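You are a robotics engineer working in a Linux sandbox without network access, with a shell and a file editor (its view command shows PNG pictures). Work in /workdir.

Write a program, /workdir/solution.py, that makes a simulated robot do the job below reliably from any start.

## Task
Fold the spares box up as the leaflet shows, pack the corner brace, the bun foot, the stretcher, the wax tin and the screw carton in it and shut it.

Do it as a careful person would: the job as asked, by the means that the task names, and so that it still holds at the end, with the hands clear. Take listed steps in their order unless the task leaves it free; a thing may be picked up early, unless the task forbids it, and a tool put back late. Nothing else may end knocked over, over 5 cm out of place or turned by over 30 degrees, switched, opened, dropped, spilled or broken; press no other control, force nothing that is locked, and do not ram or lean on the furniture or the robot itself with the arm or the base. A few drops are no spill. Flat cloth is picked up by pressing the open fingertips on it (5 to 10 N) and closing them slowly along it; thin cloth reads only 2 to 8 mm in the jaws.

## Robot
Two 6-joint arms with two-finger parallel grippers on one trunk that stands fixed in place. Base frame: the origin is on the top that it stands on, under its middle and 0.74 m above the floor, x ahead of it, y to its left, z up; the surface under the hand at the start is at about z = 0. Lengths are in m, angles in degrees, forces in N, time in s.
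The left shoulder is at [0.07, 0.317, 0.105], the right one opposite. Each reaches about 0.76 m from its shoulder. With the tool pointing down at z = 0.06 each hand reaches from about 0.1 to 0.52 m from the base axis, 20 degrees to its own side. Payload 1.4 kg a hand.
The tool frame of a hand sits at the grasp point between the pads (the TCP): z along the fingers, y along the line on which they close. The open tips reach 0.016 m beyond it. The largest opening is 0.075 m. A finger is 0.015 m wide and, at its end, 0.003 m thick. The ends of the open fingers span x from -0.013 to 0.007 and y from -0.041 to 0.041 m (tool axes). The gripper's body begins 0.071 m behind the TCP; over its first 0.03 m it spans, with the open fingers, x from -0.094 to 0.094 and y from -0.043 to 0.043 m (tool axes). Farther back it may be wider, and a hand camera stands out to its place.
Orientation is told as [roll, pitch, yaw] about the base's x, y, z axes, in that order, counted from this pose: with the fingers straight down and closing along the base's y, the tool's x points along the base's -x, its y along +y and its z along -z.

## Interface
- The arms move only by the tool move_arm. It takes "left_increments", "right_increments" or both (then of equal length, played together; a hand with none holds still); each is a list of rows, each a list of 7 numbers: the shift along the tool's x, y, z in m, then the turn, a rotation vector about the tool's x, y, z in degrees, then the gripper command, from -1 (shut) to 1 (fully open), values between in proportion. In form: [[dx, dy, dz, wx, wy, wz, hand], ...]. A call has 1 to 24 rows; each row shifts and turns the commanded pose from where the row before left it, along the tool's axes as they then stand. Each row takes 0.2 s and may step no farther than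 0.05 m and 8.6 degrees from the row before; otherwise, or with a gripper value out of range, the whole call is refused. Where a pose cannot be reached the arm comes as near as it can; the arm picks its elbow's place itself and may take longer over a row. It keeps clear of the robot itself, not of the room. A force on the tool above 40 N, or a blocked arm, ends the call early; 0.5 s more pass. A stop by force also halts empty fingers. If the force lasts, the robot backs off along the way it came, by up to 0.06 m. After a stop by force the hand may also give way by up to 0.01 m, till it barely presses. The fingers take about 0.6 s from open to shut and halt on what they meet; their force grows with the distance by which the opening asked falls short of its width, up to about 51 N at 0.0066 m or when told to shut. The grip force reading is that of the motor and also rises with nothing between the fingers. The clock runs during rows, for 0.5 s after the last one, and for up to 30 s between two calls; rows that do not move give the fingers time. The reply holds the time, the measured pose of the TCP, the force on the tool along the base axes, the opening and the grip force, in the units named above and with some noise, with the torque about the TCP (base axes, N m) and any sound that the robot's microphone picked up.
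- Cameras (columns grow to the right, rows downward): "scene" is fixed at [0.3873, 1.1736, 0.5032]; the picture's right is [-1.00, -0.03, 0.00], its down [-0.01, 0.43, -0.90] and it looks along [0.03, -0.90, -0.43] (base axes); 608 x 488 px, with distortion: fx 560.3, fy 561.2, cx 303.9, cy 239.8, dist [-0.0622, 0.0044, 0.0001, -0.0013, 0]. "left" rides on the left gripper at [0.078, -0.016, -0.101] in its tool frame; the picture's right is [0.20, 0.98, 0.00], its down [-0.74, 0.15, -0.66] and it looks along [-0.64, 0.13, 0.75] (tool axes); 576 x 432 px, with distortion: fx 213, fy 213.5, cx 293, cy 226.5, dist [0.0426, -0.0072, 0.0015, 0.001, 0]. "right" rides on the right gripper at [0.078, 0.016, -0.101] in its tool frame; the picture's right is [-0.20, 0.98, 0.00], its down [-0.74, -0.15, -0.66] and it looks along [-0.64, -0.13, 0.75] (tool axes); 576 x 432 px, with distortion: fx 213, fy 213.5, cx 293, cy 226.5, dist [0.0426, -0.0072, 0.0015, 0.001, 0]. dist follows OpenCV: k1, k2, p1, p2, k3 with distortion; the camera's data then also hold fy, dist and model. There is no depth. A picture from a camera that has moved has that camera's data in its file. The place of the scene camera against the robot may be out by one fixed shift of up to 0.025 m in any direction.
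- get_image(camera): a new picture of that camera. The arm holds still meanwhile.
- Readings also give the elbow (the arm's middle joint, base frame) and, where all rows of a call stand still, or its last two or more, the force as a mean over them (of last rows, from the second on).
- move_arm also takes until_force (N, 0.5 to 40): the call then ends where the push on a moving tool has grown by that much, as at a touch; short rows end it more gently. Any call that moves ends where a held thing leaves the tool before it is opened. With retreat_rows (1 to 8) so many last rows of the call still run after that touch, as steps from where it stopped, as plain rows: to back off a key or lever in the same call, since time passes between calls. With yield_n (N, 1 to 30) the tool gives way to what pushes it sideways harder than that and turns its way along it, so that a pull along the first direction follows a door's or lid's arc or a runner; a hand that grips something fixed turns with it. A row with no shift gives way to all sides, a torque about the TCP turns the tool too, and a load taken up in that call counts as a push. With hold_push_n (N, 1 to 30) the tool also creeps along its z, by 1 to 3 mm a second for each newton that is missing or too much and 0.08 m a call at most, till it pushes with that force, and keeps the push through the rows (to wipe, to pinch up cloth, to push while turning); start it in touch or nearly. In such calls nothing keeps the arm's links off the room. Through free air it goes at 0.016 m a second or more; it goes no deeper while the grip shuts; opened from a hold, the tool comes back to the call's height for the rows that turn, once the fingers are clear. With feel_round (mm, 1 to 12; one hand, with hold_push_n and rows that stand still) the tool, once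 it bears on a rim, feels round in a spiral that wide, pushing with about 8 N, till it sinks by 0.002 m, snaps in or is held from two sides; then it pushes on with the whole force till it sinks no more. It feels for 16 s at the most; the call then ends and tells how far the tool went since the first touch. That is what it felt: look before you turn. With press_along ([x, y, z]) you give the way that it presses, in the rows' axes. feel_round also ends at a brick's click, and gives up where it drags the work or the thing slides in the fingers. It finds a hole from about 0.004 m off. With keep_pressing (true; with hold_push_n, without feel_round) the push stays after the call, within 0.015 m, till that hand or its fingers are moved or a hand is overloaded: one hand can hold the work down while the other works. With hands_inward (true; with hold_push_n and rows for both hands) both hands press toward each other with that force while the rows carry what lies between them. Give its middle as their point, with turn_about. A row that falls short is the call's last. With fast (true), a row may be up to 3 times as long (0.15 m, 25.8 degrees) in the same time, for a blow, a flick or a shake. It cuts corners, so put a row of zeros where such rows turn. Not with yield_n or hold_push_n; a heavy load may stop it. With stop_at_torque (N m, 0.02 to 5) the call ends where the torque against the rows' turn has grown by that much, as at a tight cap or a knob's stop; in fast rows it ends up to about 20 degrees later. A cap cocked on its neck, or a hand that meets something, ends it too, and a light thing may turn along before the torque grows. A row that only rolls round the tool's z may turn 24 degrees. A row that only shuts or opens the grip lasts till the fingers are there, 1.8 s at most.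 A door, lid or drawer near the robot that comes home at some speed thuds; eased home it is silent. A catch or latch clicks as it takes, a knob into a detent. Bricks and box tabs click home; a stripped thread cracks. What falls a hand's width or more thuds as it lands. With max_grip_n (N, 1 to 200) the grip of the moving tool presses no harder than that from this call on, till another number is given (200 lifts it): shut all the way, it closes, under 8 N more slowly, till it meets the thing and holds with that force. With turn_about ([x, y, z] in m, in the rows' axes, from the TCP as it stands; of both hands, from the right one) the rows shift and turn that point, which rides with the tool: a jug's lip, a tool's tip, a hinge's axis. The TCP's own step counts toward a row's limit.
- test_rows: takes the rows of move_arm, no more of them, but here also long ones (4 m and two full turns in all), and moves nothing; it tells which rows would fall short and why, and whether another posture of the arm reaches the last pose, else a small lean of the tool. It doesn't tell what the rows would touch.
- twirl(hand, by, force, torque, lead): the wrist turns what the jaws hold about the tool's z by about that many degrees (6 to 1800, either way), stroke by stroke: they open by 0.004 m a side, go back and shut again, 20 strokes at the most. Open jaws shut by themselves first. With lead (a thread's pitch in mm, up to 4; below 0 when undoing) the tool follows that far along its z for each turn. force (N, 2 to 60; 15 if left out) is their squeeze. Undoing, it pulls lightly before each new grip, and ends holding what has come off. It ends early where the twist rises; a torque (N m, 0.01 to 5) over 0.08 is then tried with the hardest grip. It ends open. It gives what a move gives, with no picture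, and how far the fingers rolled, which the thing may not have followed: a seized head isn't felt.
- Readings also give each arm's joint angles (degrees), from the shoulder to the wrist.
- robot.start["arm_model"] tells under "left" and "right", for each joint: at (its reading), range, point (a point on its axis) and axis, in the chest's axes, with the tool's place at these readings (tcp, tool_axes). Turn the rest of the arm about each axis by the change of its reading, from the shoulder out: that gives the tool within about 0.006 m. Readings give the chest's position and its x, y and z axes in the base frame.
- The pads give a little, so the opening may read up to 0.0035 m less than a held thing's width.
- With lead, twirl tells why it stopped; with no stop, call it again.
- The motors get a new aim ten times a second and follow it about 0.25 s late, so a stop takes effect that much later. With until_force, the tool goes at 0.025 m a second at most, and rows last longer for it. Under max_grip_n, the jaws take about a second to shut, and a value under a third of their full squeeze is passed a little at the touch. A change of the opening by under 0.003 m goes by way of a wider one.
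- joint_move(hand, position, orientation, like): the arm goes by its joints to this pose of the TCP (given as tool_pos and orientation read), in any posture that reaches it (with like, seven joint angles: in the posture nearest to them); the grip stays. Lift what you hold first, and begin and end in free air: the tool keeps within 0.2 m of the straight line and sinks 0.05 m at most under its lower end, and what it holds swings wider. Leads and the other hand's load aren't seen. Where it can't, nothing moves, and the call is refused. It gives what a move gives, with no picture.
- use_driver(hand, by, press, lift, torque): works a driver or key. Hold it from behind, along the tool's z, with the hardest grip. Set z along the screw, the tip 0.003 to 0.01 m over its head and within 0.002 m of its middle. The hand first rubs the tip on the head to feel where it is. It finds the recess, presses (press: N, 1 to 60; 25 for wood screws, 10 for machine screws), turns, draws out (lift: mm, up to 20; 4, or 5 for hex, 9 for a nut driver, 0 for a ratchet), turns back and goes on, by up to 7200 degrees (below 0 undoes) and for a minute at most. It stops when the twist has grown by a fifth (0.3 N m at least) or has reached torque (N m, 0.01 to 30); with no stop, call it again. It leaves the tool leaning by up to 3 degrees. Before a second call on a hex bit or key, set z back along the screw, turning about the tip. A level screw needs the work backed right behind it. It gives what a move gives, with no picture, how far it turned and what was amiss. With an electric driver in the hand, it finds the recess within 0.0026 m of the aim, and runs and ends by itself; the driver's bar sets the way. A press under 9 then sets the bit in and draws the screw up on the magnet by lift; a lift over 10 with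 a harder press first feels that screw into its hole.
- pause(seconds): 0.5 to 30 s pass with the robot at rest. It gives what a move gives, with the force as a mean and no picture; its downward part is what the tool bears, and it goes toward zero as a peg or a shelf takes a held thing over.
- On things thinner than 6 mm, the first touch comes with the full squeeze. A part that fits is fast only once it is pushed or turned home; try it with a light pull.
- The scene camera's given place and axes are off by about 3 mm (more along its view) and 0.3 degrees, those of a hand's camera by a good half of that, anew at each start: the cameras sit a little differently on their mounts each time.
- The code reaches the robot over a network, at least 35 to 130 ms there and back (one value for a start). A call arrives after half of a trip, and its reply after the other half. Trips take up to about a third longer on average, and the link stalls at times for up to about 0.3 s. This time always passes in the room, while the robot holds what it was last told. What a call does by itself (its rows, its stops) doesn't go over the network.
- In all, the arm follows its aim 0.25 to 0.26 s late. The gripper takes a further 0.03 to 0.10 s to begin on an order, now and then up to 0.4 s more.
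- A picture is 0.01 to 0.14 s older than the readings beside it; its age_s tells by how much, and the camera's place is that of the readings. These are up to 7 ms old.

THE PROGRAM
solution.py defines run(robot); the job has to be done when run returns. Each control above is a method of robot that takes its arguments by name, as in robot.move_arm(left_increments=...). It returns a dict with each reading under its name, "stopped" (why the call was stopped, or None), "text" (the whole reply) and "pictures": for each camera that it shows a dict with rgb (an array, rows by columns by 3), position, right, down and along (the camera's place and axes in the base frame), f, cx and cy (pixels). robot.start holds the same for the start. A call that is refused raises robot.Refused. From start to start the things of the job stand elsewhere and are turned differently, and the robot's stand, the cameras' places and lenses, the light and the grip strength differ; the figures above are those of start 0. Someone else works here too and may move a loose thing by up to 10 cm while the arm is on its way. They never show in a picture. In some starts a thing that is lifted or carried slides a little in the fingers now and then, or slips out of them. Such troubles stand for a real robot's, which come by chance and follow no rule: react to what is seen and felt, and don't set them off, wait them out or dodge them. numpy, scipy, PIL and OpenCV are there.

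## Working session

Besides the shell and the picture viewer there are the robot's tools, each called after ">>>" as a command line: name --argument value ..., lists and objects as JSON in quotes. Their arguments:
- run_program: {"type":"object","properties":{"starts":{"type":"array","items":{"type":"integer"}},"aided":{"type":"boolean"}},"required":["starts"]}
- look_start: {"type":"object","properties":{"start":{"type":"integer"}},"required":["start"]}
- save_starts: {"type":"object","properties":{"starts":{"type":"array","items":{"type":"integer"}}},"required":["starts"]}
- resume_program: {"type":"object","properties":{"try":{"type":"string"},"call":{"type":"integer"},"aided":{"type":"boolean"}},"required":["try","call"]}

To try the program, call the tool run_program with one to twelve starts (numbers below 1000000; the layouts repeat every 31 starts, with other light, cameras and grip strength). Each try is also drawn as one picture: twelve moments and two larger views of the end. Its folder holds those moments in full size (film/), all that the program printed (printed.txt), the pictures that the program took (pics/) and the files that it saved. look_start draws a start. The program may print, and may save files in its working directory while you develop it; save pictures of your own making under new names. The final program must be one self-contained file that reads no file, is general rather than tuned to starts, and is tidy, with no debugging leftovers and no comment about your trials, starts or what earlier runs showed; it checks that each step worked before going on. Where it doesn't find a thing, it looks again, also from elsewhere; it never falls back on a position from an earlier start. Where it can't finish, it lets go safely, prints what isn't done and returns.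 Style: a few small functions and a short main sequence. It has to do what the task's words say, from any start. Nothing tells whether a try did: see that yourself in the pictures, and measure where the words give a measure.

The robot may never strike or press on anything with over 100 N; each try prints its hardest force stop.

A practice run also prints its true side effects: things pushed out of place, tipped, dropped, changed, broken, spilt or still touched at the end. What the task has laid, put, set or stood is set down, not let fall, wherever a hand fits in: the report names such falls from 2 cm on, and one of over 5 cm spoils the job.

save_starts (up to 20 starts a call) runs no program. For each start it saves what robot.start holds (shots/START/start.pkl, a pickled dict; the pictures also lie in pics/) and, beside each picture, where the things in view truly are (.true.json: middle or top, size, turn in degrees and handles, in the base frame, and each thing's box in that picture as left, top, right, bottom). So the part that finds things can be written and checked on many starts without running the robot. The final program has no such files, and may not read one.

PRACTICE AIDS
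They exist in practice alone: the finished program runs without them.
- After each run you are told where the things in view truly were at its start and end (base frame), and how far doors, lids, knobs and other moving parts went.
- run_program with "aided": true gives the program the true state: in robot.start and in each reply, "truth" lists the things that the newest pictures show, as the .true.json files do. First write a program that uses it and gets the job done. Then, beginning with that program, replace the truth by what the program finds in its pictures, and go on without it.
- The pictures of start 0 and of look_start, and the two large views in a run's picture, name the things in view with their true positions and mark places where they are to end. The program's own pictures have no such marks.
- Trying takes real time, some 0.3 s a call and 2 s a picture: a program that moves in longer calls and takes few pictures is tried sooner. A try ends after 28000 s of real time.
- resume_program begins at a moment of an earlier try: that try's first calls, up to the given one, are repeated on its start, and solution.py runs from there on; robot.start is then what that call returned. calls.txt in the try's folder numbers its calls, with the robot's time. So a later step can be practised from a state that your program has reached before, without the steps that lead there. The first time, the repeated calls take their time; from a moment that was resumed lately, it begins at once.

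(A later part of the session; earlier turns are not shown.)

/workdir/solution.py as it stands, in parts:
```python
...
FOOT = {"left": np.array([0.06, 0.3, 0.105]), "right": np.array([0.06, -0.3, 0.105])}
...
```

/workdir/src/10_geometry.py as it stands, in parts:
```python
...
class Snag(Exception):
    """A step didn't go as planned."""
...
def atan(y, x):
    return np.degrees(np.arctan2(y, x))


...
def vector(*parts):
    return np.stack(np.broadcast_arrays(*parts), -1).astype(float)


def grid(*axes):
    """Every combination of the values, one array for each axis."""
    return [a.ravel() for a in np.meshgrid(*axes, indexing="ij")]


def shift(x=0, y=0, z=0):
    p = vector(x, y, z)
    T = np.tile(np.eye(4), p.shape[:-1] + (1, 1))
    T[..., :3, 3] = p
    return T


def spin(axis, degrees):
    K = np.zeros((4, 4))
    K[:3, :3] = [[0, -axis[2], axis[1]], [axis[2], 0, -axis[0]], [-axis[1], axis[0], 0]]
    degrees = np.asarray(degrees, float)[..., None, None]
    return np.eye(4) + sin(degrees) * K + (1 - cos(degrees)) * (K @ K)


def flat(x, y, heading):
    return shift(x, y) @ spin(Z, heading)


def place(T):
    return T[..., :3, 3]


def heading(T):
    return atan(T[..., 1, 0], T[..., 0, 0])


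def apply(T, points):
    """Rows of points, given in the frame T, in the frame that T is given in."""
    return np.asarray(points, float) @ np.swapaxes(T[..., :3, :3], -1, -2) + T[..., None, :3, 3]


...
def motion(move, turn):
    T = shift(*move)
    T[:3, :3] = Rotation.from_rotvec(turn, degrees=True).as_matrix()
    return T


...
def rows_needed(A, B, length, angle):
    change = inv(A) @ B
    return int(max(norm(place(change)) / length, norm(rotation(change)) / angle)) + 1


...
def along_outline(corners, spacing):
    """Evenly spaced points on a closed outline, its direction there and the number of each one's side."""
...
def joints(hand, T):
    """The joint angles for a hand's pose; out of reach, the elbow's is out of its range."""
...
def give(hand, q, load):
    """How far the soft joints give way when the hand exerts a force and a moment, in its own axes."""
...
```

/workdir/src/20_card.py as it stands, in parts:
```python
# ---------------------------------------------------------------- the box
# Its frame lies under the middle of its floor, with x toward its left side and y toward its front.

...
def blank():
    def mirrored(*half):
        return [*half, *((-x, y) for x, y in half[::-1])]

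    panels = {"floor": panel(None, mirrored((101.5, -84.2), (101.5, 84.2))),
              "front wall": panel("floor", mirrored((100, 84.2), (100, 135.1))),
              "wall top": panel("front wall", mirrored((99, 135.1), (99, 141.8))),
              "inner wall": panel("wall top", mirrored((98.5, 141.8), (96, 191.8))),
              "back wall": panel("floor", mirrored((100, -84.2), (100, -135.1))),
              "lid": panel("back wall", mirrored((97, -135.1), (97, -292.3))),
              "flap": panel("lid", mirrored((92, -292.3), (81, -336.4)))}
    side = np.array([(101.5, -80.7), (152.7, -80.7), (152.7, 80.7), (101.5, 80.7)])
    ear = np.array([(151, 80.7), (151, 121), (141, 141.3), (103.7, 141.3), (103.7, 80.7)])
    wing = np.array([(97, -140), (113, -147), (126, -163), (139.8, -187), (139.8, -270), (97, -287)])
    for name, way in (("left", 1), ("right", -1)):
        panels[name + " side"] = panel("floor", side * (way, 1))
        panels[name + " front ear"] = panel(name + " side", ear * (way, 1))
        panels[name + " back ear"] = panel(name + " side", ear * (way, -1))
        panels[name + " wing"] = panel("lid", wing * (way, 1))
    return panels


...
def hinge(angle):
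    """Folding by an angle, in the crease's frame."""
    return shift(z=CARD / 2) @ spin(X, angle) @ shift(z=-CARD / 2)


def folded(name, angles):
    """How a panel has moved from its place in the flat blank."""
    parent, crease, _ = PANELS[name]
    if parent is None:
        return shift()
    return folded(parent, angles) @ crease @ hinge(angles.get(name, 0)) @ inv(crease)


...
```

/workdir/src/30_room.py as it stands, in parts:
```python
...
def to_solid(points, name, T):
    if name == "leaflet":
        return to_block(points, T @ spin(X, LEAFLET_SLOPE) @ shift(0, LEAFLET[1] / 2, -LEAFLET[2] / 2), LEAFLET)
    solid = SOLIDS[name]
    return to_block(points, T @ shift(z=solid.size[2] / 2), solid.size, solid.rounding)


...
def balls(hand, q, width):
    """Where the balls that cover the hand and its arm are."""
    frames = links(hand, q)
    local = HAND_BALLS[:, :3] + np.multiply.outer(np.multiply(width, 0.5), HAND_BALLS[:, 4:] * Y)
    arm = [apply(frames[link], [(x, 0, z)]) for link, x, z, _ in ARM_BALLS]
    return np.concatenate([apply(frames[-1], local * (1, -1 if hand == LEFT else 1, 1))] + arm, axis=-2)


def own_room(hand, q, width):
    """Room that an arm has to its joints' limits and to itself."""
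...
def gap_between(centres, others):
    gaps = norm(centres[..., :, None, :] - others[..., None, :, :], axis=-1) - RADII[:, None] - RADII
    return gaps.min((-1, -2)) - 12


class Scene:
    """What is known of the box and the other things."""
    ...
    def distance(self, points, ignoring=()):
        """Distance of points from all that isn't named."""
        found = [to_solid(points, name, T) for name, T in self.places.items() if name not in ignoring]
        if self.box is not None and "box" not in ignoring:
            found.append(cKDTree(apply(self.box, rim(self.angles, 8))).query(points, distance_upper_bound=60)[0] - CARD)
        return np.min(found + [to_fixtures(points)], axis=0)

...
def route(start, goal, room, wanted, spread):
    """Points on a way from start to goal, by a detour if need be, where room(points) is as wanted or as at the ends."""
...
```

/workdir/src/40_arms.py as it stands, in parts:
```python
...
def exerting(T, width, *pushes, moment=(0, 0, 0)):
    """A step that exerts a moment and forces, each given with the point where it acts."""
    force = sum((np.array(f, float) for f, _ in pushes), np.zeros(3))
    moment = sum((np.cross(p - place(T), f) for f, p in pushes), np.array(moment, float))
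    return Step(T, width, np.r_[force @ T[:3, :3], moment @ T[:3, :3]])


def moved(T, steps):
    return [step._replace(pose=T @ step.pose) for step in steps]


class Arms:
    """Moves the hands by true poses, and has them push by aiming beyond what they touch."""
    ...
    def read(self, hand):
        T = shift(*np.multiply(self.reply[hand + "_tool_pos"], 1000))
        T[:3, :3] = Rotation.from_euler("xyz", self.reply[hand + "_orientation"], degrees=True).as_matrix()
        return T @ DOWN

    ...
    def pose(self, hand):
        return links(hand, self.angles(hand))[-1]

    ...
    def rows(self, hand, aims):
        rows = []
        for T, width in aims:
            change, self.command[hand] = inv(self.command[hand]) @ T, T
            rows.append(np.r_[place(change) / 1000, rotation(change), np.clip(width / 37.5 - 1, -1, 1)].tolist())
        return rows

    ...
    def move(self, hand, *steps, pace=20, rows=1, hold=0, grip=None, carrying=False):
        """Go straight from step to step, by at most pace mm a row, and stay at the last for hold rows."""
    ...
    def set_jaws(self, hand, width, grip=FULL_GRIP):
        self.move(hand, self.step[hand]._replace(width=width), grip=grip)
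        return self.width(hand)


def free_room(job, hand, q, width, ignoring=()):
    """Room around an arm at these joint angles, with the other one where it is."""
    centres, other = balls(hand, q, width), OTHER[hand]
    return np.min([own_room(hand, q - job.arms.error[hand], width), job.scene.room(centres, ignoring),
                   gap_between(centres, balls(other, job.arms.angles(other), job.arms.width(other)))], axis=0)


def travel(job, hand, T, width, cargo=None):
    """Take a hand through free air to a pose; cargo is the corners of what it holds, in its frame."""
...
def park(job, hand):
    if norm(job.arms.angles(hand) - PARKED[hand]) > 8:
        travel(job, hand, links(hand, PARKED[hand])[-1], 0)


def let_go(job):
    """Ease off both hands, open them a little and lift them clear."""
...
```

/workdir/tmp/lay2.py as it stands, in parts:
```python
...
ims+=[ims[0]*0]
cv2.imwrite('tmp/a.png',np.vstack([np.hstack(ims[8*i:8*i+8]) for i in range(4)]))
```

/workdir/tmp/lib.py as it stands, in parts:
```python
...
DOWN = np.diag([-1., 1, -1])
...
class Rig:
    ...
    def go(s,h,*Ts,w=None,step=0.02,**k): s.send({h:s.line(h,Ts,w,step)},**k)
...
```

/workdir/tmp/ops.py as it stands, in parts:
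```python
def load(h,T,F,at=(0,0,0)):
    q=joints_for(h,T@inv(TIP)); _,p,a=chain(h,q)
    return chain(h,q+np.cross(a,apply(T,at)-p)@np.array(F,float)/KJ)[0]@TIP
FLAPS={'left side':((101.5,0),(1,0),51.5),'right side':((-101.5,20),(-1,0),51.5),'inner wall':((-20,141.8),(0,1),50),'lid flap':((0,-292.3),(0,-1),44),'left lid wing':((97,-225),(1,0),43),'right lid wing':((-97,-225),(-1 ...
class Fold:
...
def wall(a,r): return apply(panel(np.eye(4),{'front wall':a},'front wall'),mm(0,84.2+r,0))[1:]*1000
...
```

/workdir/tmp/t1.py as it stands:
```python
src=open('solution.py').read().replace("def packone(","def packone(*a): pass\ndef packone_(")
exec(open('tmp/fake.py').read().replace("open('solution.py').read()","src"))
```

```bash
cd /workdir; cat > src/60_stage.py <<'E'
# ---------------------------------------------------------------- bringing the box where a fold can be made
# A plan gives each hand's steps in the box's frame; with two hands, the second one holds still.

SPARES = ["stretcher", "corner brace", "screw carton", "bun foot", "wax tin"]
HOME = np.array([200, 215, 0])


def hand_down(facing=0, tilt=0):
    """The fingers downward, with the side away from the camera facing that way and tilted up."""
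    return spin(Z, facing) @ DOWN @ spin(Y, -tilt)


def on_bench(spots):
    return BENCH @ flat(*np.moveaxis(np.asarray(spots, float), -1, 0))


def spot_of(T):
    T = inv(BENCH) @ T
    return vector(T[0, 3], T[1, 3], heading(T))


def plan_room(job, plan, boxes, ignoring=SPARES):
    """The least room that the arms have in a plan, for each of these poses of the box."""
    found, bulk = [], []
    for hand, steps in plan.items():
        poses, widths, loads = (np.array(column) for column in zip(*steps))
        q = joints(hand, boxes[..., None, :, :] @ poses)
        bulk.append(balls(hand, q, widths))
        found += [own_room(hand, q + bent - job.arms.error[hand], widths) for bent in (0, give(hand, q, loads))]
        found.append(job.scene.room(bulk[-1], ["box", "bench", *ignoring]))
    if len(bulk) == 2:
        found.append(gap_between(bulk[0], bulk[1][..., -1:, :, :]))
    return np.min([room.min(-1) for room in found], axis=0)


def box_room(scene, boxes):
    """Room around the box at these poses, but for the spares."""
    points = apply(boxes, rim(scene.angles, 30))
    column = np.hypot(norm((points - FOOT[LEFT])[..., :2], axis=-1), 8 * np.maximum(12 - points[..., 2], 0)) - 60
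    return np.minimum(scene.distance(points, ["box", *SPARES]), column).min(-1)


def in_the_way(job, points, wanted):
    scene = job.scene
    return [name for name in SPARES if name in scene.places and not is_packed(scene, name)
            and (to_solid(points, name, scene.places[name]) < wanted).any()]


def stage(job, plan, *choices):
    """Choose a plan's arguments from the choices, moving the box and the spares as far as it needs."""
    options = list(product(*choices))
    plans = [plan(*option) for option in options]
    spots = HOME + np.random.default_rng(0).normal(size=(1500, 3)) * (30, 90, 9) * np.linspace(0, 1.5, 1500)[:, None] ** 0.5
    spots = spots[box_room(job.scene, on_bench(spots)) > 12]
    for tries_left in (2, 1, 0):
        room = np.array([plan_room(job, each, job.scene.box) for each in plans])
        if room.max() > 2 * tries_left:
            break
        carry_box(job, best_spot(job, plans, spots))
    else:
        raise Snag("the hands have no room for it")
    best = np.argmax(np.minimum(room, 15))
    for hand, steps in plans[best].items():
        swept = np.array([balls(hand, joints(hand, step.pose), step.width) for step in moved(job.scene.box, steps)])
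        for name in in_the_way(job, swept, RADII + 6):
            set_aside(job, name, swept[swept[..., 2] < 60])
    return options[best]


def best_spot(job, plans, spots):
    """The spot nearest to home where one of the plans has ample room, or else the roomiest."""
    spots = spots[np.argsort(norm((spots - HOME) / (1, 1, 0.25), axis=1))]
    room = np.zeros(0)
    while len(room) < len(spots) and room.max(initial=0) < 14:
        boxes = on_bench(spots[len(room):len(room) + 60])
        room = np.r_[room, np.max([plan_room(job, plan, boxes) for plan in plans], axis=0)]
    if room.max(initial=0) <= 0:
        raise Snag("the box has no place where the hands can get at it")
    return spots[np.argmax(np.minimum(room, 14))]


def act(job, hand, *steps, **options):
    """Make steps that are given in the box's frame."""
    job.arms.move(hand, *moved(job.scene.box, steps), **options)


def approach(job, hand, step):
    """Bring a hand to a step above the box, and look whether the box is still where it was."""
    before = job.scene.box
    travel(job, hand, before @ step.pose, step.width)
    check_box(job, hand)
    if norm(place(before @ step.pose) - place(job.scene.box @ step.pose)) > 12:
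        raise Snag("the box has moved")


def wall_grips(angles):
    """Ways to hold the box by a wall that stands: the steps above it and on it."""
    for name, middle in (("front wall", 3), ("right side", 0), ("left side", 0)):
        if angles.get(name, 0) > 65:
            for tilt, along, facing in product((10, -10, 30), (0, -45, 45), (0, 180)):
                T = PANELS[name].crease @ shift(along, -middle, 26) @ hand_down(facing, tilt)
                yield [Step(shift(z=52) @ T, 50), Step(T, 50)]


def carry_box(job, spot):
    """Slide the box to a spot on the bench, holding it by a wall."""
    scene, start = job.scene, spot_of(job.scene.box)
    way = route(start, spot, lambda spots: box_room(scene, on_bench(spots)), 10, np.array([25, 50, 8]))
    boxes = on_bench(way[2::3])
    swept = apply(boxes, rim(scene.angles, 12))
    for name in in_the_way(job, swept, 10):
        gaps = to_solid(swept, name, scene.places[name]).min(-1)
        if gaps.min() < gaps[0] - 1:
            set_aside(job, name, swept.reshape(-1, 3))
    grips = list(wall_grips(scene.angles))
    room = [plan_room(job, {LEFT: steps}, boxes).min() for steps in grips]
    if max(room, default=0) <= 0:
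        raise Snag("the box can't be held to move it")
    above, on = grips[np.argmax(np.minimum(room, 20))]
    park(job, RIGHT)
    approach(job, LEFT, above)
    act(job, LEFT, on, pace=12)
    job.arms.set_jaws(LEFT, 0)
    job.arms.move(LEFT, *(Step(box @ on.pose, 0) for box in boxes), pace=12, hold=2)
    scene.box = boxes[-1]
    job.arms.set_jaws(LEFT, 45)
    act(job, LEFT, above)
    inspect(job, LEFT)


E
cat > src/70_fold.py <<'E'
# ---------------------------------------------------------------- folding
# Card springs back by about a third, so each crease is bent well past the angle at which it is to rest.

CREASE_MOMENT = 420
EARS = ["left front ear", "right front ear", "left back ear", "right back ear"]


def height(name):
    return apply(inv(PANELS[name].crease), PANELS[name].corners)[:, 1].max()


def pinch(crease, hand, y, z, lean, width, inner=(0, 0), outer=(0, 0), twist=0, squeeze=0):
    """A step with the inner fingertip at y and z of a crease's frame and the hand leaning inward.

    inner and outer are the forces of the two fingertips along that y and z.
    """
    T = shift(0, y, z) @ spin(X, lean)
    step = exerting(T @ shift(0, width / 2) @ hand, max(width - squeeze, 0), ((0, *inner), place(T)),
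                    ((0, *outer), place(T @ shift(0, width))), moment=twist * X)
    return step._replace(pose=crease @ step.pose)


def expect(job, hand, name, angle, least):
    """Look at a crease that should rest at about this angle."""
    job.scene.angles[name] = angle
    inspect(job, hand, name)
    if job.scene.angles[name] < least:
        raise Snag(f"the {name} stands at only {job.scene.angles[name]:.0f} degrees")


def erect(job, name, lean, least):
    """Pin a flat panel's crease with one fingertip, lever its edge up with the other and fold it."""
    if job.scene.angles.get(name, 0) >= least:
        return
    size = height(name)

    def plan(hand, *grip):
        at = stance(name, *grip)
        return {hand: [at(-4, 75, -5, size + 10), at(-10, -1, -3, size + 10, (-3, -21)), at(-10, -1, 36, size + 10, (-3, -21)),
                       at(-3, -1, lean, 2, (0, -12)), at(-3, 0, 0, 70), at(-8, 75, 0, 70)]}

    hand, *grip = stage(job, plan, FOOT, (0, -15, 15, -35, 35), (0, 12, -10, 22), (0, 180))
    at = stance(name, *grip)
    park(job, OTHER[hand])
    approach(job, hand, at(-4, 75, -5, size + 10))
    act(job, hand, at(-4, 14, -5, size + 10))
    act(job, hand, at(-4, 3, -5, size + 10, outer=(0, -3)), at(-12, 3, -5, size + 10, (-2, 0), (0, -3)), pace=4)
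    act(job, hand, at(-12, -1, -3, size + 10, (0, -21), (0, -4)), rows=4)
    width = lever(job, hand, at, size)
    act(job, hand, *(at(-3, -1, *k, (0, -12)) for k in np.linspace((0, width), (lean, 2), 10)), hold=14, grip=FULL_GRIP)
    act(job, hand, *(at(-3, -1, *k, (0, -12)) for k in np.linspace((lean, 2), (0, 70), 10)))
    act(job, hand, at(-3, 10, 0, 70), at(-8, 75, 0, 70), rows=3)
    expect(job, hand, name, 0.65 * (75 + lean), least)


def stance(name, along, tilt, facing):
    crease, hand = PANELS[name].crease @ shift(along), hand_down(facing, tilt)
    return lambda *args, **more: pinch(crease, hand, *args, **more)


def lever(job, hand, at, size):
    """Squeeze the edge and rock it up until it stands high enough to give way to the finger."""
    y, span = -10, size + 10
    for stroke in range(7):
        act(job, hand, at(y, -1, -2, span, (-3, -21), (0, -2), squeeze=16), hold=2, grip=20)
        width = job.arms.width(hand)
        if stroke > 1 and width < span - 13:
            break
        act(job, hand, *(at(y, -1, lean, width, (-3, -21), (0, 2), squeeze=14) for lean in np.linspace(3, 36, 6)), hold=11)
        y, span = -3, size + 1
        act(job, hand, *(at(y, -1, lean, span + 7, (0, -10)) for lean in (36, *np.linspace(36, -2, 8))),
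            *[at(y, -1, -2, span, (0, -8), (0, -2))] * 3, at(y, -1, -2, span, (0, -21), (0, -2)))
    return job.arms.width(hand)


def bending(angles, name, point, hand, start, far, rest):
    """Steps that grip a standing panel at a point of its crease's frame and bend it: the way in, over and back."""
    crease = folded(PANELS[name].parent, angles) @ PANELS[name].crease
    now = angles.get(name, 0)

    def at(angle, width=0, ahead=0, effort=0):
        T = crease @ hinge(angle) @ shift(*point) @ spin(X, ahead) @ hand
        return exerting(T, width, (-6 * effort * Z * (name not in EARS), place(crease)), moment=effort * CREASE_MOMENT * crease[:3, 0])

    first, last = at(now, 48, max(start - now, 0)), at(rest, 34)
    over = [at(a, effort=min((a - now) / 25, 1)) for a in np.arange(far, max(start, now), -7)[::-1]]
    back = [at(a, effort=(a - rest) / (far - rest)) for a in np.linspace(far, rest, 9)]
    return [*moved(shift(z=52), [first]), first], over, [*back, last, *moved(shift(z=52), [last])]


def bend(job, hand, way_in, over, back):
    approach(job, hand, way_in[0])
    act(job, hand, way_in[1], pace=12)
    if job.arms.set_jaws(hand, 0) < 0.8:
        raise Snag("the fingers missed the card")
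    act(job, hand, *over, hold=14)
    act(job, hand, *back[:-2])
    job.arms.set_jaws(hand, back[-1].width)
    act(job, hand, back[-1])


def pinning(x, y, tilt=25):
    """Steps of the right hand that pin the flat lid to the bench."""
    T = shift(x, y) @ hand_down(108, tilt)
    return [Step(shift(z=70) @ T, 0), Step(shift(z=12) @ T, 0), Step(T, 0), exerting(T, 0, (-23 * Z, place(T)))]


def pin(job, steps):
    """Pin the lid, unless the right hand does so there already."""
    if norm(place(job.arms.step[RIGHT].pose) - place(job.scene.box @ steps[-1].pose)) < 12:
        return
    unpin(job)
    if free_room(job, RIGHT, joints(RIGHT, job.scene.box @ steps[0].pose), 0, ["box"]) < 40:
        park(job, LEFT)
    approach(job, RIGHT, steps[0])
    act(job, RIGHT, steps[1])
    act(job, RIGHT, *steps[2:], rows=5)


def unpin(job):
    if job.arms.step[RIGHT].load.any():
        T = job.arms.pose(RIGHT)
        job.arms.move(RIGHT, Step(T, 0), Step(shift(z=72) @ T, 0), rows=5)


def turn_ear(job, name, far, least):
    """Turn an ear inward, with the right hand pinning the lid."""
    if job.scene.angles.get(name, 0) >= least:
        return
    up = np.sign(np.prod(place(PANELS[name].crease)[:2]))

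    def parts(start, tilt, facing):
        angles = {**job.scene.angles, PANELS[name].parent: 88}
        return bending(angles, name, (4 * up, 44, CARD / 2), spin(Y, 90 * up) @ hand_down(facing, tilt), start, far, 90)

    def plan(pin_at, *grip):
        way_in, over, back = parts(*grip)
        return {LEFT: [*way_in, *over[::-5], back[-1]], RIGHT: pinning(*pin_at)}

    pin_at, *grip = stage(job, plan, ((30, -245), (60, -265, 35)), (0, 25), (0, -12, 12), (90, -90))
    pin(job, pinning(*pin_at))
    bend(job, LEFT, *parts(*grip))
    expect(job, LEFT, name, 0.62 * (far - 15), least)


def set_wing(job, name):
    """Bend a wing until it rests all but upright: then it slips inside the side by itself, and grips there."""
    erect(job, name, 36, 55)
    far = 143
    while job.scene.angles[name] < 81:
        def parts(along, tilt, facing):
            return bending(job.scene.angles, name, (along, 18, CARD / 2), spin(X, -90) @ hand_down(facing, tilt), 84, far, 86)

        def plan(hand, *grip):
            way_in, over, back = parts(*grip)
            return {hand: [*way_in, *over[::-4], back[-1]]}

        if far > 152:
            raise Snag(f"the {name} won't stay up")
        hand, *grip = stage(job, plan, FOOT, (0, -20, 20), (0, 12, -10, 22), (0, 180))
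        park(job, OTHER[hand])
        bend(job, hand, *parts(*grip))
        expect(job, hand, name, 83, 55)
        far += 4


def set_flap(job):
    """Fold the flap right over on the lid, so that it rests leaning inward and clears the front wall."""
    erect(job, "flap", 46, 68)
    if job.scene.angles["flap"] >= 95:
        return

    def parts(*grip):
        at = stance("flap", *grip)

        def pushing(angle, pin_force=0, push=0, lift=0):
            y, z = 49 + 29 * cos(angle) + 2 * sin(angle), 2 + 29 * sin(angle) - 2 * cos(angle)
            return at(-49, lift - 1, atan(z, y), np.hypot(y, z), (0.5 * push * sin(angle), -pin_force), (-push * sin(angle), push * cos(angle)))

        way_in = [pushing(50, lift=70), pushing(50, lift=12), pushing(50, 3), pushing(50, 16)]
        over = [pushing(a, np.interp(a, (140, 178), (16, 8)), np.interp(a, (80, 100, 170), (0, 8, 17))) for a in np.linspace(50, 178, 20)]
        return way_in, over, [pushing(a, 12) for a in np.linspace(178, 50, 14)] + way_in[-2::-1]

    def plan(hand, *grip):
        way_in, over, _ = parts(*grip)
        return {hand: way_in[::3] + over[::-4]}

    hand, *grip = stage(job, plan, FOOT, (0, -25, 25), (0, 12, -10, 22), (0, 180))
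    way_in, over, back = parts(*grip)
    park(job, OTHER[hand])
    approach(job, hand, way_in[0])
    act(job, hand, *way_in[1:], rows=4)
    act(job, hand, *over, hold=15, grip=FULL_GRIP)
    act(job, hand, *back)
    expect(job, hand, "flap", 99, 95)


def rolling_in():
    """Steps that raise the front wall by the inner wall, roll that in and get the fingers astride of both."""
    def by_outer(y, z, lean, width, force, twist=0, tilt=15):
        return pinch(shift(-55), hand_down(0, tilt), y - width * cos(lean), z - width * sin(lean), lean, width, outer=force, twist=twist)

    def on_wall(front, inner, out):
        top = np.interp(inner, (0, 135, 180), (0, 12, 70))
        return place(folded("inner wall", {"front wall": front, "wall top": top, "inner wall": inner - top}) @ shift(0, 141.8 + out))[1:]

    grip = by_outer(*on_wall(0, 90, 28), 0, 0, (0, 0))
    way_in = [Step(shift(0, 8, 50) @ grip.pose, 70), Step(shift(0, 8) @ grip.pose, 70)]
    lift = [by_outer(*on_wall(0, 90, 28), 0, 0, (-3, 0), 200), by_outer(*on_wall(25, 80, 28), 15, 0, (-7, -4), 300),
            by_outer(*on_wall(60, 50, 28), 20, 0, (-8, -4), 100), by_outer(*on_wall(93, 20, 28), 20, 0, (-8, -4))]
    roll = [by_outer(*on_wall(93, 40, 30), 10, 30, (-3, -3)), by_outer(*on_wall(92, 75, 34), 0, 30, (-2, -8)),
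            by_outer(*on_wall(90, 88, 36), 0, 30, (3, -16)), by_outer(*on_wall(88, 100, 36), 0, 30, (8, -16)),
            by_outer(*on_wall(88, 130, 38), 5, 30, (7, -8)), by_outer(*on_wall(90, 150, 42), 15, 24, (5, -2)),
            by_outer(60, 24, 15, 0, (5, -2), tilt=10)]
    astride = [pinch(shift(-55), hand_down(0, -5), *key, inner=(3, -1))
               for key in ((60, 25, 30, 0), (63, 26, 60, 0), (63, 26, 60, 55), (63, 25, 30, 55), (63, 24, 0, 55), (60, 14, 0, 30))]
    return way_in, lift, roll, astride


def seating(width, tilt, force=0, lift=0):
    """A step astride of the front wall, with the edge of the palm bearing on its top."""
    T = shift(-58, 81, 11.5 + lift) @ hand_down(0, -tilt)
    return exerting(T, width, (-force * Z, place(T @ shift(-94, 0, -89))))


def lock_front(job):
    """Raise the front wall, roll the inner wall over the ears and press its tabs into their slots."""
    if job.locked:
        return
    if job.scene.angles.get("front wall", 0) < 10:
        erect(job, "inner wall", 5, 35)
    way_in, lift, roll, astride = rolling_in()

    def plan(pin_at):
        return {LEFT: way_in + lift + roll[::2] + astride + [seating(10, 25, 32), seating(40, 0, lift=65)], RIGHT: pinning(*pin_at)}

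    pin(job, pinning(*stage(job, plan, ((-20, -225, 30), (30, -245), (60, -265, 35)))[0]))
    approach(job, LEFT, way_in[0])
    act(job, LEFT, way_in[1], pace=12)
    act(job, LEFT, *lift, rows=9, hold=5, grip=FULL_GRIP)
    for step in roll:
        act(job, LEFT, step, rows=7)
    if job.arms.pose(LEFT)[2, 3] > 36:
        raise Snag("the inner wall didn't roll in")
    act(job, LEFT, *astride, rows=7)
    seat_tabs(job)
    act(job, LEFT, seating(10, 18), seating(40, 12), seating(40, 0, lift=65), rows=5)
    unpin(job)
    job.scene.angles.update({name: 90 for name in ("wall top", "inner wall", "left side", "right side", *EARS[:2])})
    expect(job, LEFT, "front wall", 90, 85)
    job.locked = True


def seat_tabs(job):
    """Squeeze the two walls together, bear on their top and ease the grip, until both tabs have clicked."""
    job.arms.heard = ""
    for _ in range(4):
        act(job, LEFT, seating(0, 12), rows=7, hold=8)
        act(job, LEFT, seating(10.5, 18), seating(10.5, 25, 5), seating(10.5, 25, 32), rows=7, hold=5)
        for width in (0, 9.5):
            act(job, LEFT, seating(width, 25, 32), hold=10)
        if job.arms.heard.count("click") >= 2:
            return
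    raise Snag("the tabs didn't click into their slots")


E
cat > tmp/fake.py <<'E'
# kinematic stand-in for planning tests
import glob,pickle,sys,time
for f in sorted(glob.glob('/workdir/src/*.py')): exec(compile(open(f).read(),f,'exec'))
np.set_printoptions(suppress=True,precision=0,linewidth=200)
LAY=pickle.load(open('/workdir/tmp/layouts.pkl','rb'))
def true_scene(s):
    T=LAY[s]; sc=Scene(); t=T['spares box']; sc.box=flat(*np.multiply(t['centre'][:2],1000),t['yaw']+180)
    for n in [*SOLIDS,'leaflet']:
        if n in T: sc.places[n]=flat(*np.multiply(T[n]['centre'][:2],1000),T[n]['yaw'])
    sc.places['leaflet']=sc.places['leaflet']@shift(0,-96)
    return sc
class Fake:
    def __init__(s,start):
        s.start=pickle.load(open(f'/workdir/shots/{start}/start.pkl','rb')); s.r=dict(s.start,text='',stopped=None); s.T=dict(Arms(s).command); s.rows=0; s.calls=0
    def move_arm(s,**k):
        s.calls+=1
        for h in FOOT:
            for r in k.get(h+'_increments',[]):
                assert norm(r[:3])<.05 and norm(r[3:6])<8.6; s.rows+=1
                s.T[h]=s.T[h]@motion(np.multiply(r[:3],1000),r[3:6]); s.r[h+'_width']=max(s.held,(r[6]+1)*.0375)
            s.r[h+'_tool_pos']=place(s.T[h])/1000; s.r[h+'_orientation']=Rotation.from_matrix((s.T[h]@DOWN)[:3,:3]).as_euler('xyz',degrees=True)
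        return dict(s.r,text='heard: click')
    held=.002
E
cat > tmp/t.py <<'E'
exec(open('tmp/fake.py').read())
class Job: pass
class Got(Exception): pass
def stage(job,plan,*ch): raise Got([(o,plan(*o)) for o in product(*ch)])
job=Job(); job.arms=Arms(Fake(0)); job.scene=true_scene(int(sys.argv[1])); job.locked=False
print(spot_of(job.scene.places['leaflet']))
ops={'LS':lambda:erect(job,'left side',36,70),'RS':lambda:erect(job,'right side',36,70),'IW':lambda:erect(job,'inner wall',5,70)}
for e,far in zip(EARS,(135,135,165,165)): ops[e]=lambda e=e,far=far:turn_ear(job,e,far,70)
ops['front']=lambda:lock_front(job)
ops['FL']=lambda:erect(job,'flap',46,80); ops['FL2']=lambda:set_flap(job)
for w in('left wing','right wing'): ops[w]=lambda w=w:erect(job,w,36,80); ops[w+'2']=lambda w=w:set_wing(job,w)
job.scene.angles={'inner wall':48,'flap':74,'left wing':72,'right wing':72}
U,V,A=np.arange(140,281,20),np.arange(120,421,20),(-15,0,15)
a,v,u=grid(A,V[::-1],U); B=on_bench(vector(u,v,a)); rows=[]
def show(n,r):
    r=r.reshape(3,len(V),len(U)); im=np.zeros(r.shape+(3,),np.uint8); im[r>0]=(0,0,200); im[r>6]=(0,200,200); im[r>14]=(0,200,0)
    im=np.vstack([np.pad(np.kron(i,np.ones((12,12,1),np.uint8)),((20,2),(2,2),(0,0)),constant_values=255) for i in im]); cv2.putText(im,n,(2,14),0,.4,(0,0,0))
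    for k in range(3): cv2.circle(im,(2+3*12+6,20+k*214+11*12+6),3,(255,255,255),-1)
    rows.append(im)
show('box',box_room(job.scene,B))
for n,f in ops.items():
    try: f()
    except Got as g:
        for h in FOOT:
            P=[p for o,p in g.args[0] if list(p)[0]==h]
            if P:
                r=np.max([plan_room(job,p,B) for p in P],0)
                if r.max()>0 or h==LEFT: show(n+h[0],r)
cv2.imwrite('tmp/a.png',np.hstack(rows))
E
time python3 tmp/t.py 0
```

```text
[394. 266. -91.]
real	1m22.718s
user	1m17.231s
sys	0m5.567s
```

View /workdir/tmp/a.png

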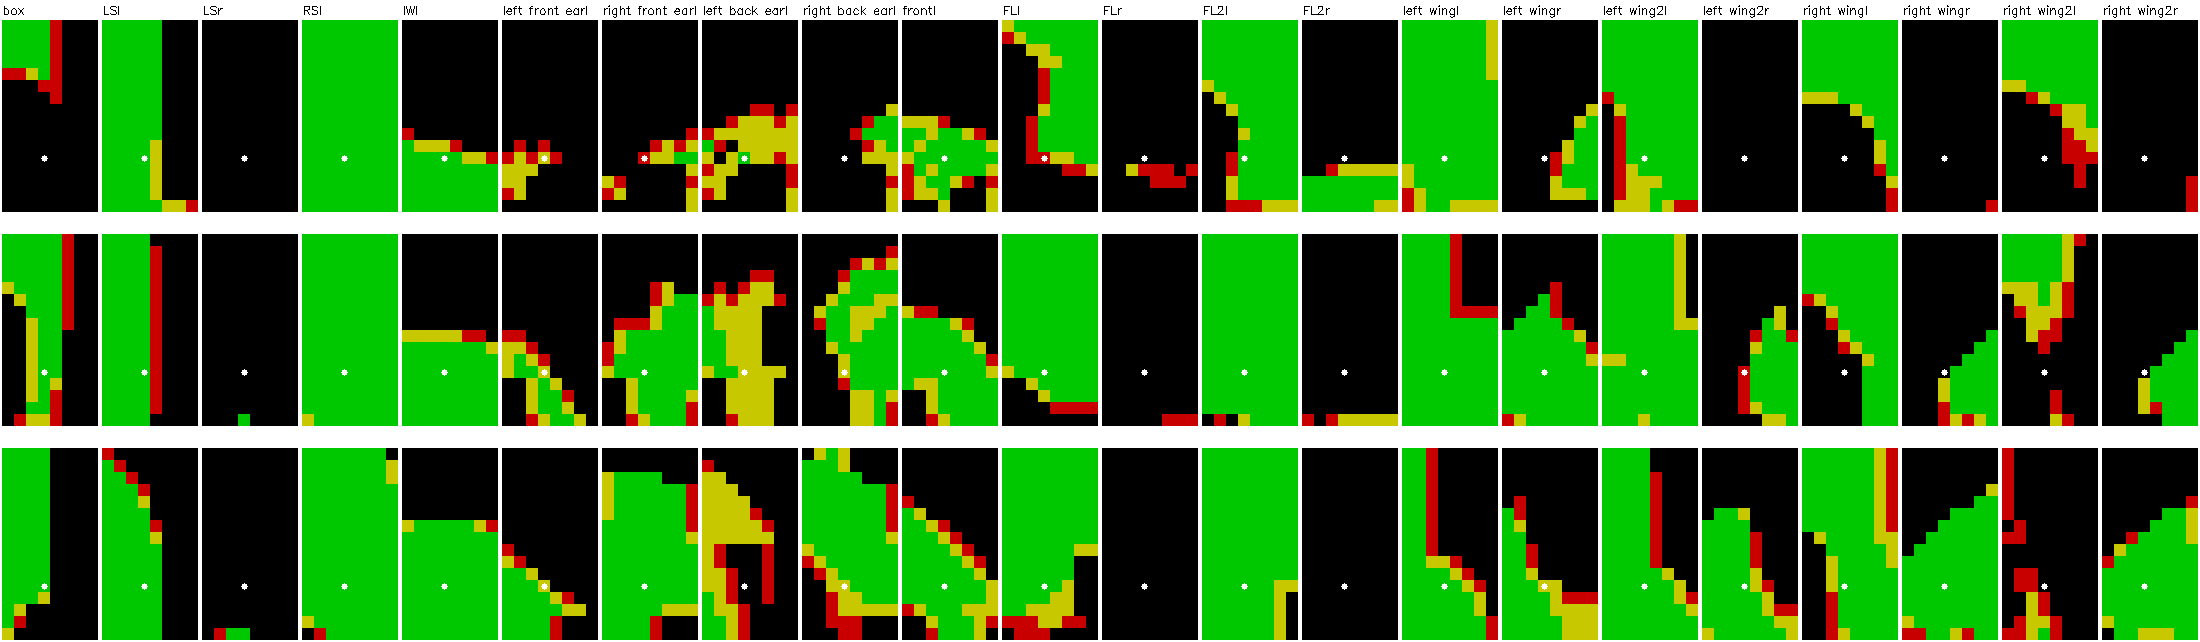

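```bash
cd /workdir; sed -i 's/^HOME = .*/HOME = np.array([195, 195, 7])/' src/60_stage.py
cat > src/80_pack.py <<'E'
# ---------------------------------------------------------------- packing

# Where each spare lies in the box; the strip behind the front wall stays free for the lid's flap.
SLOTS = {"stretcher": flat(0, -63, 0), "corner brace": flat(42, 37, 0), "screw carton": flat(56, -16, 90),
         "bun foot": flat(-57, 27, 0), "wax tin": flat(-9, -20, 0)}
Grasp = namedtuple("Grasp", "skew grip lean")


def is_packed(scene, name):
    """Whether a spare lies on the box's floor, clear of where the flap and the wings go."""
    corners = apply(inv(scene.box) @ scene.places[name], SOLIDS[name].corners)
    return bool(np.all((np.abs(corners[:, 0]) < 94) & (corners[:, 1] > -84) & (corners[:, 1] < 64)))


def backed_off(T, distance=62):
    return T @ shift(z=-distance)


def opened(name, T, lean, extra):
    """The step with the jaws that much wider than a spare, and the lower fingertip no lower for it."""
    width = np.minimum(SOLIDS[name].size[1] + extra, 75)
    return Step(shift(z=np.abs(sin(lean)) * (width - SOLIDS[name].size[1]) / 2) @ T, width)


def grasps(job, name, hand):
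    """The ways in which a hand can grip a spare where it lies, the best first."""
    length, width, tall = SOLIDS[name].size
    facings, skews = (np.arange(0, 360, 15), [0]) if SOLIDS[name].rounding else ([0, 180], [0, -12, 12, -24, 24])
    facing, skew, tilt, lean, along = grid(facings, skews, np.r_[-32:40:8, 40:53:3], [0, -12, 12, -24, 24, -34, 34, -44, 44],
                                           [0, -35, 35] if length > 100 else [0])
    low = 1.5 + 6 * np.abs(sin(tilt)) + (tall - 21) * (SOLIDS[name].rounding == 0) / 2
    grip = (flat(along, 0, facing) @ shift((tall / 2 - low) * np.tan(np.radians(tilt - 20)), 4 * sin(lean), low + np.abs(sin(lean)) * width / 2)
            @ spin(X, lean) @ hand_down(0, tilt))
    T, opening, _ = opened(name, job.scene.places[name] @ spin(Z, skew) @ grip, lean, 24)
    room = np.minimum(free_room(job, hand, joints(hand, T), opening, [name, "bench"]),
                      free_room(job, hand, joints(hand, backed_off(T)), opening))
    cost = np.abs(tilt - 18) / 3 + np.abs(lean) + np.abs(skew) + np.abs(along) - 2 * np.minimum(room, 10)
    return [Grasp(skew[k], grip[k], lean[k]) for k in np.argsort(cost) if room[k] > 0]


def lifted(T):
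    """Straight up by a wall's height, and a little back so as to stay in reach."""
    return shift(z=WALL + 10) @ backed_off(T, 10)


def transfer(job, name, targets, lean=90, hands=FOOT):
    """Move a spare to the first of the targets that a hand can set it down on; False if there is none."""
    for hand in hands:
        best, most = None, 0
        for grasp in [g for g in grasps(job, name, hand) if abs(g.lean) <= lean][:80]:
            T, opening, _ = opened(name, targets @ grasp.grip, grasp.lean, 9)
            room = np.minimum(*(free_room(job, hand, joints(hand, pose), opening, [name, "bench"]) for pose in (T, lifted(T))))
            if room.max() > most + 1:
                best, most = (grasp, targets[np.argmax(np.minimum(room, 8))]), room.max()
            if most > 5:
                break
        if best:
            pick_up(job, name, hand, best[0])
            set_down(job, name, hand, *best)
            return True
    return False


def pick_up(job, name, hand, grasp):
    arms, places = job.arms, job.scene.places

    def around(extra):
        return opened(name, places[name] @ spin(Z, grasp.skew) @ grasp.grip, grasp.lean, extra)

    planned = around(24)
    travel(job, hand, backed_off(planned.pose), planned.width)
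    check_spare(job, hand, name)
    if rows_needed(planned.pose, around(24).pose, 10, 10) > 1:
        raise Snag(f"the {name} has moved")
    arms.move(hand, Step(backed_off(around(24).pose, 45), planned.width), around(24), pace=7, hold=2)
    arms.move(hand, around(0), rows=5, grip=20)
    if abs(arms.set_jaws(hand, 0, grip=20) - SOLIDS[name].size[1] + 1) > 5 + abs(grasp.lean) / 4:
        raise Snag(f"the {name} isn't gripped right")


def set_down(job, name, hand, grasp, target):
    arms, places = job.arms, job.scene.places
    T = target @ grasp.grip
    del places[name]
    try:
        arms.move(hand, Step(backed_off(arms.step[hand].pose, 40), 0), pace=10, carrying=True)
        travel(job, hand, lifted(T), 0, cargo=apply(inv(grasp.grip), along_outline(footprint(name), 15)[0]))
        arms.move(hand, Step(shift(z=12) @ T, 0), pace=10, carrying=True)
        arms.move(hand, Step(T, 0), pace=4, hold=2, carrying=True)
    finally:
        last = arms.pose(hand) @ inv(grasp.grip)
        places[name] = flat(*place(last)[:2], heading(last))
    places[name] = target
    clear = opened(name, T, grasp.lean, 9)
    arms.set_jaws(hand, arms.width(hand))
    arms.move(hand, clear, rows=3, hold=3)
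    arms.move(hand, Step(lifted(clear.pose), clear.width), pace=10)
    find_spare(job, name, hand)


def footprint(name):
    x, y, _ = SOLIDS[name].size / 2
    return np.array([(x, y, 0), (-x, y, 0), (-x, -y, 0), (x, -y, 0)])


def free_spots(job, name, near, avoid):
    """Poses on the bench where a spare would lie clear of all else and of the points to avoid, the nearest first."""
    poses = on_bench(vector(*grid(np.arange(60, 520, 25), np.arange(-560, 620, 25), np.arange(0, 360, 30))))
    points = apply(poses, along_outline(footprint(name), 25)[0])
    taken = np.vstack([avoid, cover(job.scene.box, job.scene.angles)])
    room = np.min([job.scene.distance(points, [name, "box"]) - 30, cKDTree(taken[:, :2]).query(points[..., :2])[0] - 30,
                   apply(inv(BENCH), points)[..., 0] - 15, *(norm(points - foot, axis=-1) - 130 for foot in FOOT.values())], axis=0)
    poses = poses[room.min(-1) > 0]
    return poses[np.argsort(norm(place(poses) - near, axis=1), kind="stable")[:600]]


def cover(box, angles):
    """Points all over the bench under the box."""
    points = rim(angles)
    return apply(box, vector(*grid(*np.linspace(points.min(0), points.max(0), 20).T[:2]), 0))


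def set_aside(job, name, avoid):
    """Move a spare out of the way of the points to avoid, and of the box at home."""
    unpin(job)
    here = place(job.scene.places[name])
    hand = min(FOOT, key=lambda each: norm(here - FOOT[each]))
    park(job, OTHER[hand])
    find_spare(job, name, hand)
    spots = free_spots(job, name, 0.85 * here + 0.15 * FOOT[hand], np.vstack([avoid, cover(on_bench(HOME), {})]))
    if not transfer(job, name, spots, hands=[hand, OTHER[hand]]):
        raise Snag(f"the {name} is in the way and can't be moved")


def pack(job, name):
    """Lay a spare in the box, by way of a handier place if need be."""
    scene = job.scene
    turns = spin(Z, np.arange(0, 360, 15 if SOLIDS[name].rounding else 180))
    for _ in range(4):
        if is_packed(scene, name):
            return
        here = place(scene.places[name])
        hand = min(FOOT, key=lambda each: norm(here - FOOT[each]))
        park(job, OTHER[hand])
        find_spare(job, name, hand)
        if transfer(job, name, scene.box @ shift(z=CARD) @ SLOTS[name] @ turns, lean=12, hands=[hand]):
            continue
        if hand == RIGHT:
            handier = scene.box @ shift(10, -205, CARD) @ spin(Z, np.arange(0, 360, 15))
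        else:
            handier = free_spots(job, name, 0.6 * here + 0.4 * FOOT[LEFT], np.zeros((0, 3)))
        if not transfer(job, name, handier, hands=[hand, OTHER[hand]]):
            break
    raise Snag(f"no hand can bring the {name} to the box")


E
cat > src/90_main.py <<'E'
# ---------------------------------------------------------------- shutting the lid

def holding_front(tip=0, lift=0, width=0):
    """A step of the left hand that holds the front wall by its corner, with the box tipped forward."""
    return Step(shift(0, 86) @ spin(X, -tip) @ shift(-72, -5, 43 + lift) @ hand_down(0, 58), width)


def prod(x, y, z, tilt):
    """A step of the right hand, shut and reaching forward on its side."""
    return Step(shift(x, y, z) @ hand_down(102, tilt) @ spin(Z, 90), 0)


def behind_lid(back, lid, out, tilt=62, x=-50):
    return prod(*place(folded("lid", {"back wall": back, "lid": lid}) @ shift(x, -135 - out, -3)), tilt)


def shut(job):
    """Tip the box to get a finger under the lid, then swing back wall and lid over and press the lid home."""
    under = [prod(0, -325, 75, 55), prod(0, -300, 52, 68), prod(0, -230, 50, 72), behind_lid(30, 0, 90, 72, 0)]
    over = [behind_lid(*key) for key in ((50, 0, 100, 70, -10), (70, 0, 110, 70, -25), (85, 0, 115, 65, -40), (90, 10, 120),
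                                         (90, 30, 135), (90, 45, 135), (90, 55, 135), (90, 66, 135))]
    home = [behind_lid(90, lid, 125) for lid in (76, 84, 92)]
    away = moved(shift(z=45), [behind_lid(90, 92, 100)])

    stage(job, lambda: {RIGHT: under + over + home + away, LEFT: [holding_front(0, 42, 35), holding_front(19), holding_front()]})
    park(job, RIGHT)
    approach(job, LEFT, holding_front(0, 42, 35))
    act(job, LEFT, holding_front(0, 0, 35), pace=10)
    job.arms.set_jaws(LEFT, 0)
    travel(job, RIGHT, job.scene.box @ under[0].pose, 0)
    act(job, LEFT, *(holding_front(tip) for tip in (6, 12, 19)), pace=2)
    act(job, RIGHT, *under[1:], pace=8)
    act(job, LEFT, holding_front(9), holding_front(), pace=2)
    act(job, RIGHT, *over, pace=6)
    T = job.arms.pose(LEFT)
    job.arms.move(LEFT, Step(T, 13), hold=2)
    job.arms.move(LEFT, Step(backed_off(T), 13))
    act(job, RIGHT, *home, pace=5)
    act(job, RIGHT, exerting(home[-1].pose, 0, (-8 * Z, place(home[-1].pose))), rows=10, hold=10)
    act(job, RIGHT, home[-1], *away, rows=8)
    job.scene.angles.update({"back wall": 90, "lid": 90})
    park(job, RIGHT)
    expect(job, LEFT, "lid", 90, 87)


# ---------------------------------------------------------------- the job

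class Job:
    def __init__(self, robot):
        self.arms, self.scene, self.eyes = Arms(robot), Scene(), Eyes(robot)
        self.locked = False


def attempt(job, work, *args):
    """Do a step; after a snag let go, look again and try anew."""
    for tries_left in range(5, -1, -1):
        try:
            if tries_left < 5:
                let_go(job)
                look_again(job)
            return work(job, *args)
        except Snag as snag:
            if not tries_left:
                raise
            print(f"Trying again: {snag}.")


STEPS = [("find the things", survey),
         ("raise the left side", erect, "left side", 36, 68),
         ("raise the right side", erect, "right side", 36, 68),
         *((f"turn the {ear} in", turn_ear, ear, 135, 65) for ear in EARS[:2]),
         *((f"turn the {ear} in", turn_ear, ear, 165, 87) for ear in EARS[2:]),
         ("lock the front wall", lock_front),
         ("fold the flap", set_flap),
         *((f"fold the {wing}", set_wing, wing) for wing in ("left wing", "right wing")),
         *((f"pack the {name}", pack, name) for name in SPARES),
         ("shut the lid", shut)]


def run(robot):
    job, to_do = Job(robot), list(STEPS)
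    try:
        while to_do:
            attempt(job, *to_do[0][1:])
            to_do.pop(0)
    except (Snag, robot.Refused) as trouble:
        print(f"Stopped because {trouble}. Not done: {', '.join(step[0] for step in to_do)}.")
        let_go(job)
    for hand in FOOT:
        park(job, hand)
E
cat > src/55_look.py <<'E'
def viewpoints(job, hand, target, distance, spread=1.0):
    """Hand poses with room around them whose camera has a point in plain sight; and how steeply each looks down."""
    turn, lean, tilt, ahead, aside, farther = np.random.default_rng(0).uniform(-1, 1, (6, 700))
    outward = target - FOOT[hand]
    T = spin(Z, atan(outward[1], outward[0]) + 70 * spread * turn) @ spin(X, 25 * spread * lean) @ hand_down(0, 22 + 42 * tilt)
    seen = shift(*place(job.eyes.mount[hand])) @ spin(Y, 7 * ahead - 17) @ spin(X, 10 * aside) @ shift(z=distance * (1 + 0.2 * spread * farther))
    T = shift(*(target - place(T @ seen)).T) @ T
    T, seen = (each[free_room(job, hand, joints(hand, T), 0) > 18] for each in (T, seen))
    if not len(T):
        raise Snag("there is nowhere to look from")
    return T, -(T @ seen)[:, 2, 2]


def look_at(job, hand, target, distance=250):
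    poses, steep = viewpoints(job, hand, target, distance)
    way = norm(joints(hand, poses) - job.arms.angles(hand), axis=1)
    travel(job, hand, poses[np.argmax(steep - way / 600)], 0)
    return job.eyes.picture(job, hand)


E
cat > tmp/plan.py <<'E'
exec(open('/workdir/tmp/fake.py').read())
class Eyes:
    def __init__(s,r): s.mount={LEFT:shift(78,-16,-119),RIGHT:shift(78,16,-119)}; s.views=[]
    def picture(s,*a): pass
def survey(job):
    for h in FOOT: park(job,h)
STEPS[0]=('find',survey)
def check_box(job,h): pass
def look_again(job): pass
def check_spare(job,h,n): job.arms.robot.held=SOLIDS[n].size[1]/1000
def find_spare(job,n,h): job.arms.robot.held=.002; look_at(job,h,place(job.scene.places[n]),230)
def inspect(job,h,*n): look_at(job,h,place(job.scene.box@folded(n[0],job.scene.angles)@PANELS[n[0]].crease) if n else place(job.scene.box))
def wrap(n,f):
    g=globals()[n]
    def w(*a,**k): r=g(*a,**k); print(f(r,*a),end=' '); return r
    globals()[n]=w
wrap('carry_box',lambda r,j,s:f'CARRY{s}')
wrap('pick_up',lambda r,j,n,h,g:f'{n.split()[-1][:3]}:{h[0]}' +(f'(skew{g.skew} lean{g.lean})' if g.skew or g.lean else ''))
if '-v' in sys.argv: wrap('stage',lambda r,*a:r)
for s in eval(sys.argv[1]):
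    t=time.time(); job=Job(Fake(s)); job.scene=true_scene(s); print(s,spot_of(job.scene.box),end=' ')
    try:
        for k,st in enumerate(STEPS):
            if st[1] is pack and st[2] not in job.scene.places: continue
            print(f'|{k}',end=' ' ); st[1](job,*st[2:])
    except Snag as e: print('  *** FAIL',st[0],e,end='')
    print(f' [{job.arms.robot.calls}c {job.arms.robot.rows*.2:.0f}s cpu{time.time()-t:.0f}]',flush=True)
E
export OMP_NUM_THREADS=1; timeout 550 python3 tmp/plan.py '[0,1]' -v
```

```text
Traceback (most recent call last):
  File "/workdir/tmp/plan.py", line 1, in <module>
    exec(open('/workdir/tmp/fake.py').read())
    ~~~~^^^^^^^^^^^^^^^^^^^^^^^^^^^^^^^^^^^^^
  File "<string>", line 3, in <module>
  File "/workdir/src/90_main.py", line 68, in <module>
    STEPS = [("find the things", survey),
                                 ^^^^^^
NameError: name 'survey' is not defined
```

```bash
cd /workdir; sed -i '1i survey=None' tmp/plan.py; export OMP_NUM_THREADS=1; timeout 550 python3 tmp/plan.py '[0,1,2,3]' -v
```

```text
0 [136. 229.  16.] |0 |1 ('left', 0, 0, 180) |2 ('left', 0, 0, 0) |3 ((30, -245), 25, 0, -90) |4 ((30, -245), 0, 0, 90) |5 ((30, -245), 0, -12, -90) |6 tin:r CARRY[202. 207.   6.] ((30, -245), 25, 12, 90) |7 ('left', 0, 12, 0) ((-20, -225, 30),) |8 ('left', 0, 0, 180) ('left', 0, 0, 180) |9 ('left', 0, 0, 0) ('left', 0, 0, 0) |10 ('right', -15, 22, 0) ('right', 0, 22, 0) |11 str:l |12 bra:l(skew0 lean12) |13 car:r(skew0 lean12) car:l |14 foo:l |15 tin:r |16 CARRY[193. 244.   3.] ()  [334c 668s cpu31]
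1 [123. 182.  17.] |0 |1 ('left', 0, 0, 180) |2 ('left', 15, -10, 0) |3 ((30, -245), 25, 0, -90) |4 ((30, -245), 0, 0, 90) |5 ((30, -245), 25, -12, -90) |6 str:l CARRY[193. 209.   7.] ((60, -265, 35), 25, -12, 90) |7 ('left', 0, 12, 0) ((-20, -225, 30),) |8 ('left', 0, 0, 180) ('left', 0, 0, 180) |9 ('left', -35, 0, 0) ('left', 0, -10, 0) |10 ('right', -15, 22, 0) ('right', 0, 22, 0) |11 str:l(skew0 lean-12) |12 bra:l(skew0 lean12) |13 car:r(skew0 lean-12) |14 foo:l |15 tin:r tin:l |16 CARRY[201. 208.  13.] ()  [335c 672s cpu33]
2 [ 80. 171.  18.] |0 |1 ('left', 0, 0, 180) |2 ('left', 35, -10, 0) |3 bra:l ((30, -245), 25, 0, -90) |4 ((30, -245), 0, 0, 90) |5 ((30, -245), 25, -12, -90) |6 CARRY[193. 209.   7.] ((60, -265, 35), 25, -12, 90) |7 ('left', 0, 12, 0) ((-20, -225, 30),) |8 ('left', 0, 0, 180) ('left', 0, 0, 180) |9 ('left', -35, 12, 0) ('left', 0, -10, 0) |10 ('right', -15, 22, 0) ('right', 0, 22, 0) |11 str:l |12 bra:l(skew0 lean12) |13   *** FAIL pack the screw carton no hand can bring the screw carton to the box [244c 480s cpu26]
3 [155. 151.  -9.] |0 |1 ('left', 0, 0, 180) |2 ('left', 0, -10, 0) |3 CARRY[192. 193.   7.] ((30, -245), 25, 0, -90) |4 ((30, -245), 0, 0, 90) |5 ((60, -265, 35), 0, 0, -90) |6 ((60, -265, 35), 25, -12, 90) |7 ('left', 0, 12, 0) ((-20, -225, 30),) |8 ('left', 0, 0, 180) ('left', 0, 0, 180) |9 ('left', 0, 0, 0) ('left', 0, 0, 0) |10 ('right', 0, 22, 0) ('right', 0, 22, 0) |11 str:l |12 bra:l(skew0 lean12) |13 car:r car:l |14 foo:l |15 tin:r(skew0 lean-12) |16 CARRY[201. 208.  13.] ()  [319c 630s cpu33]
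```

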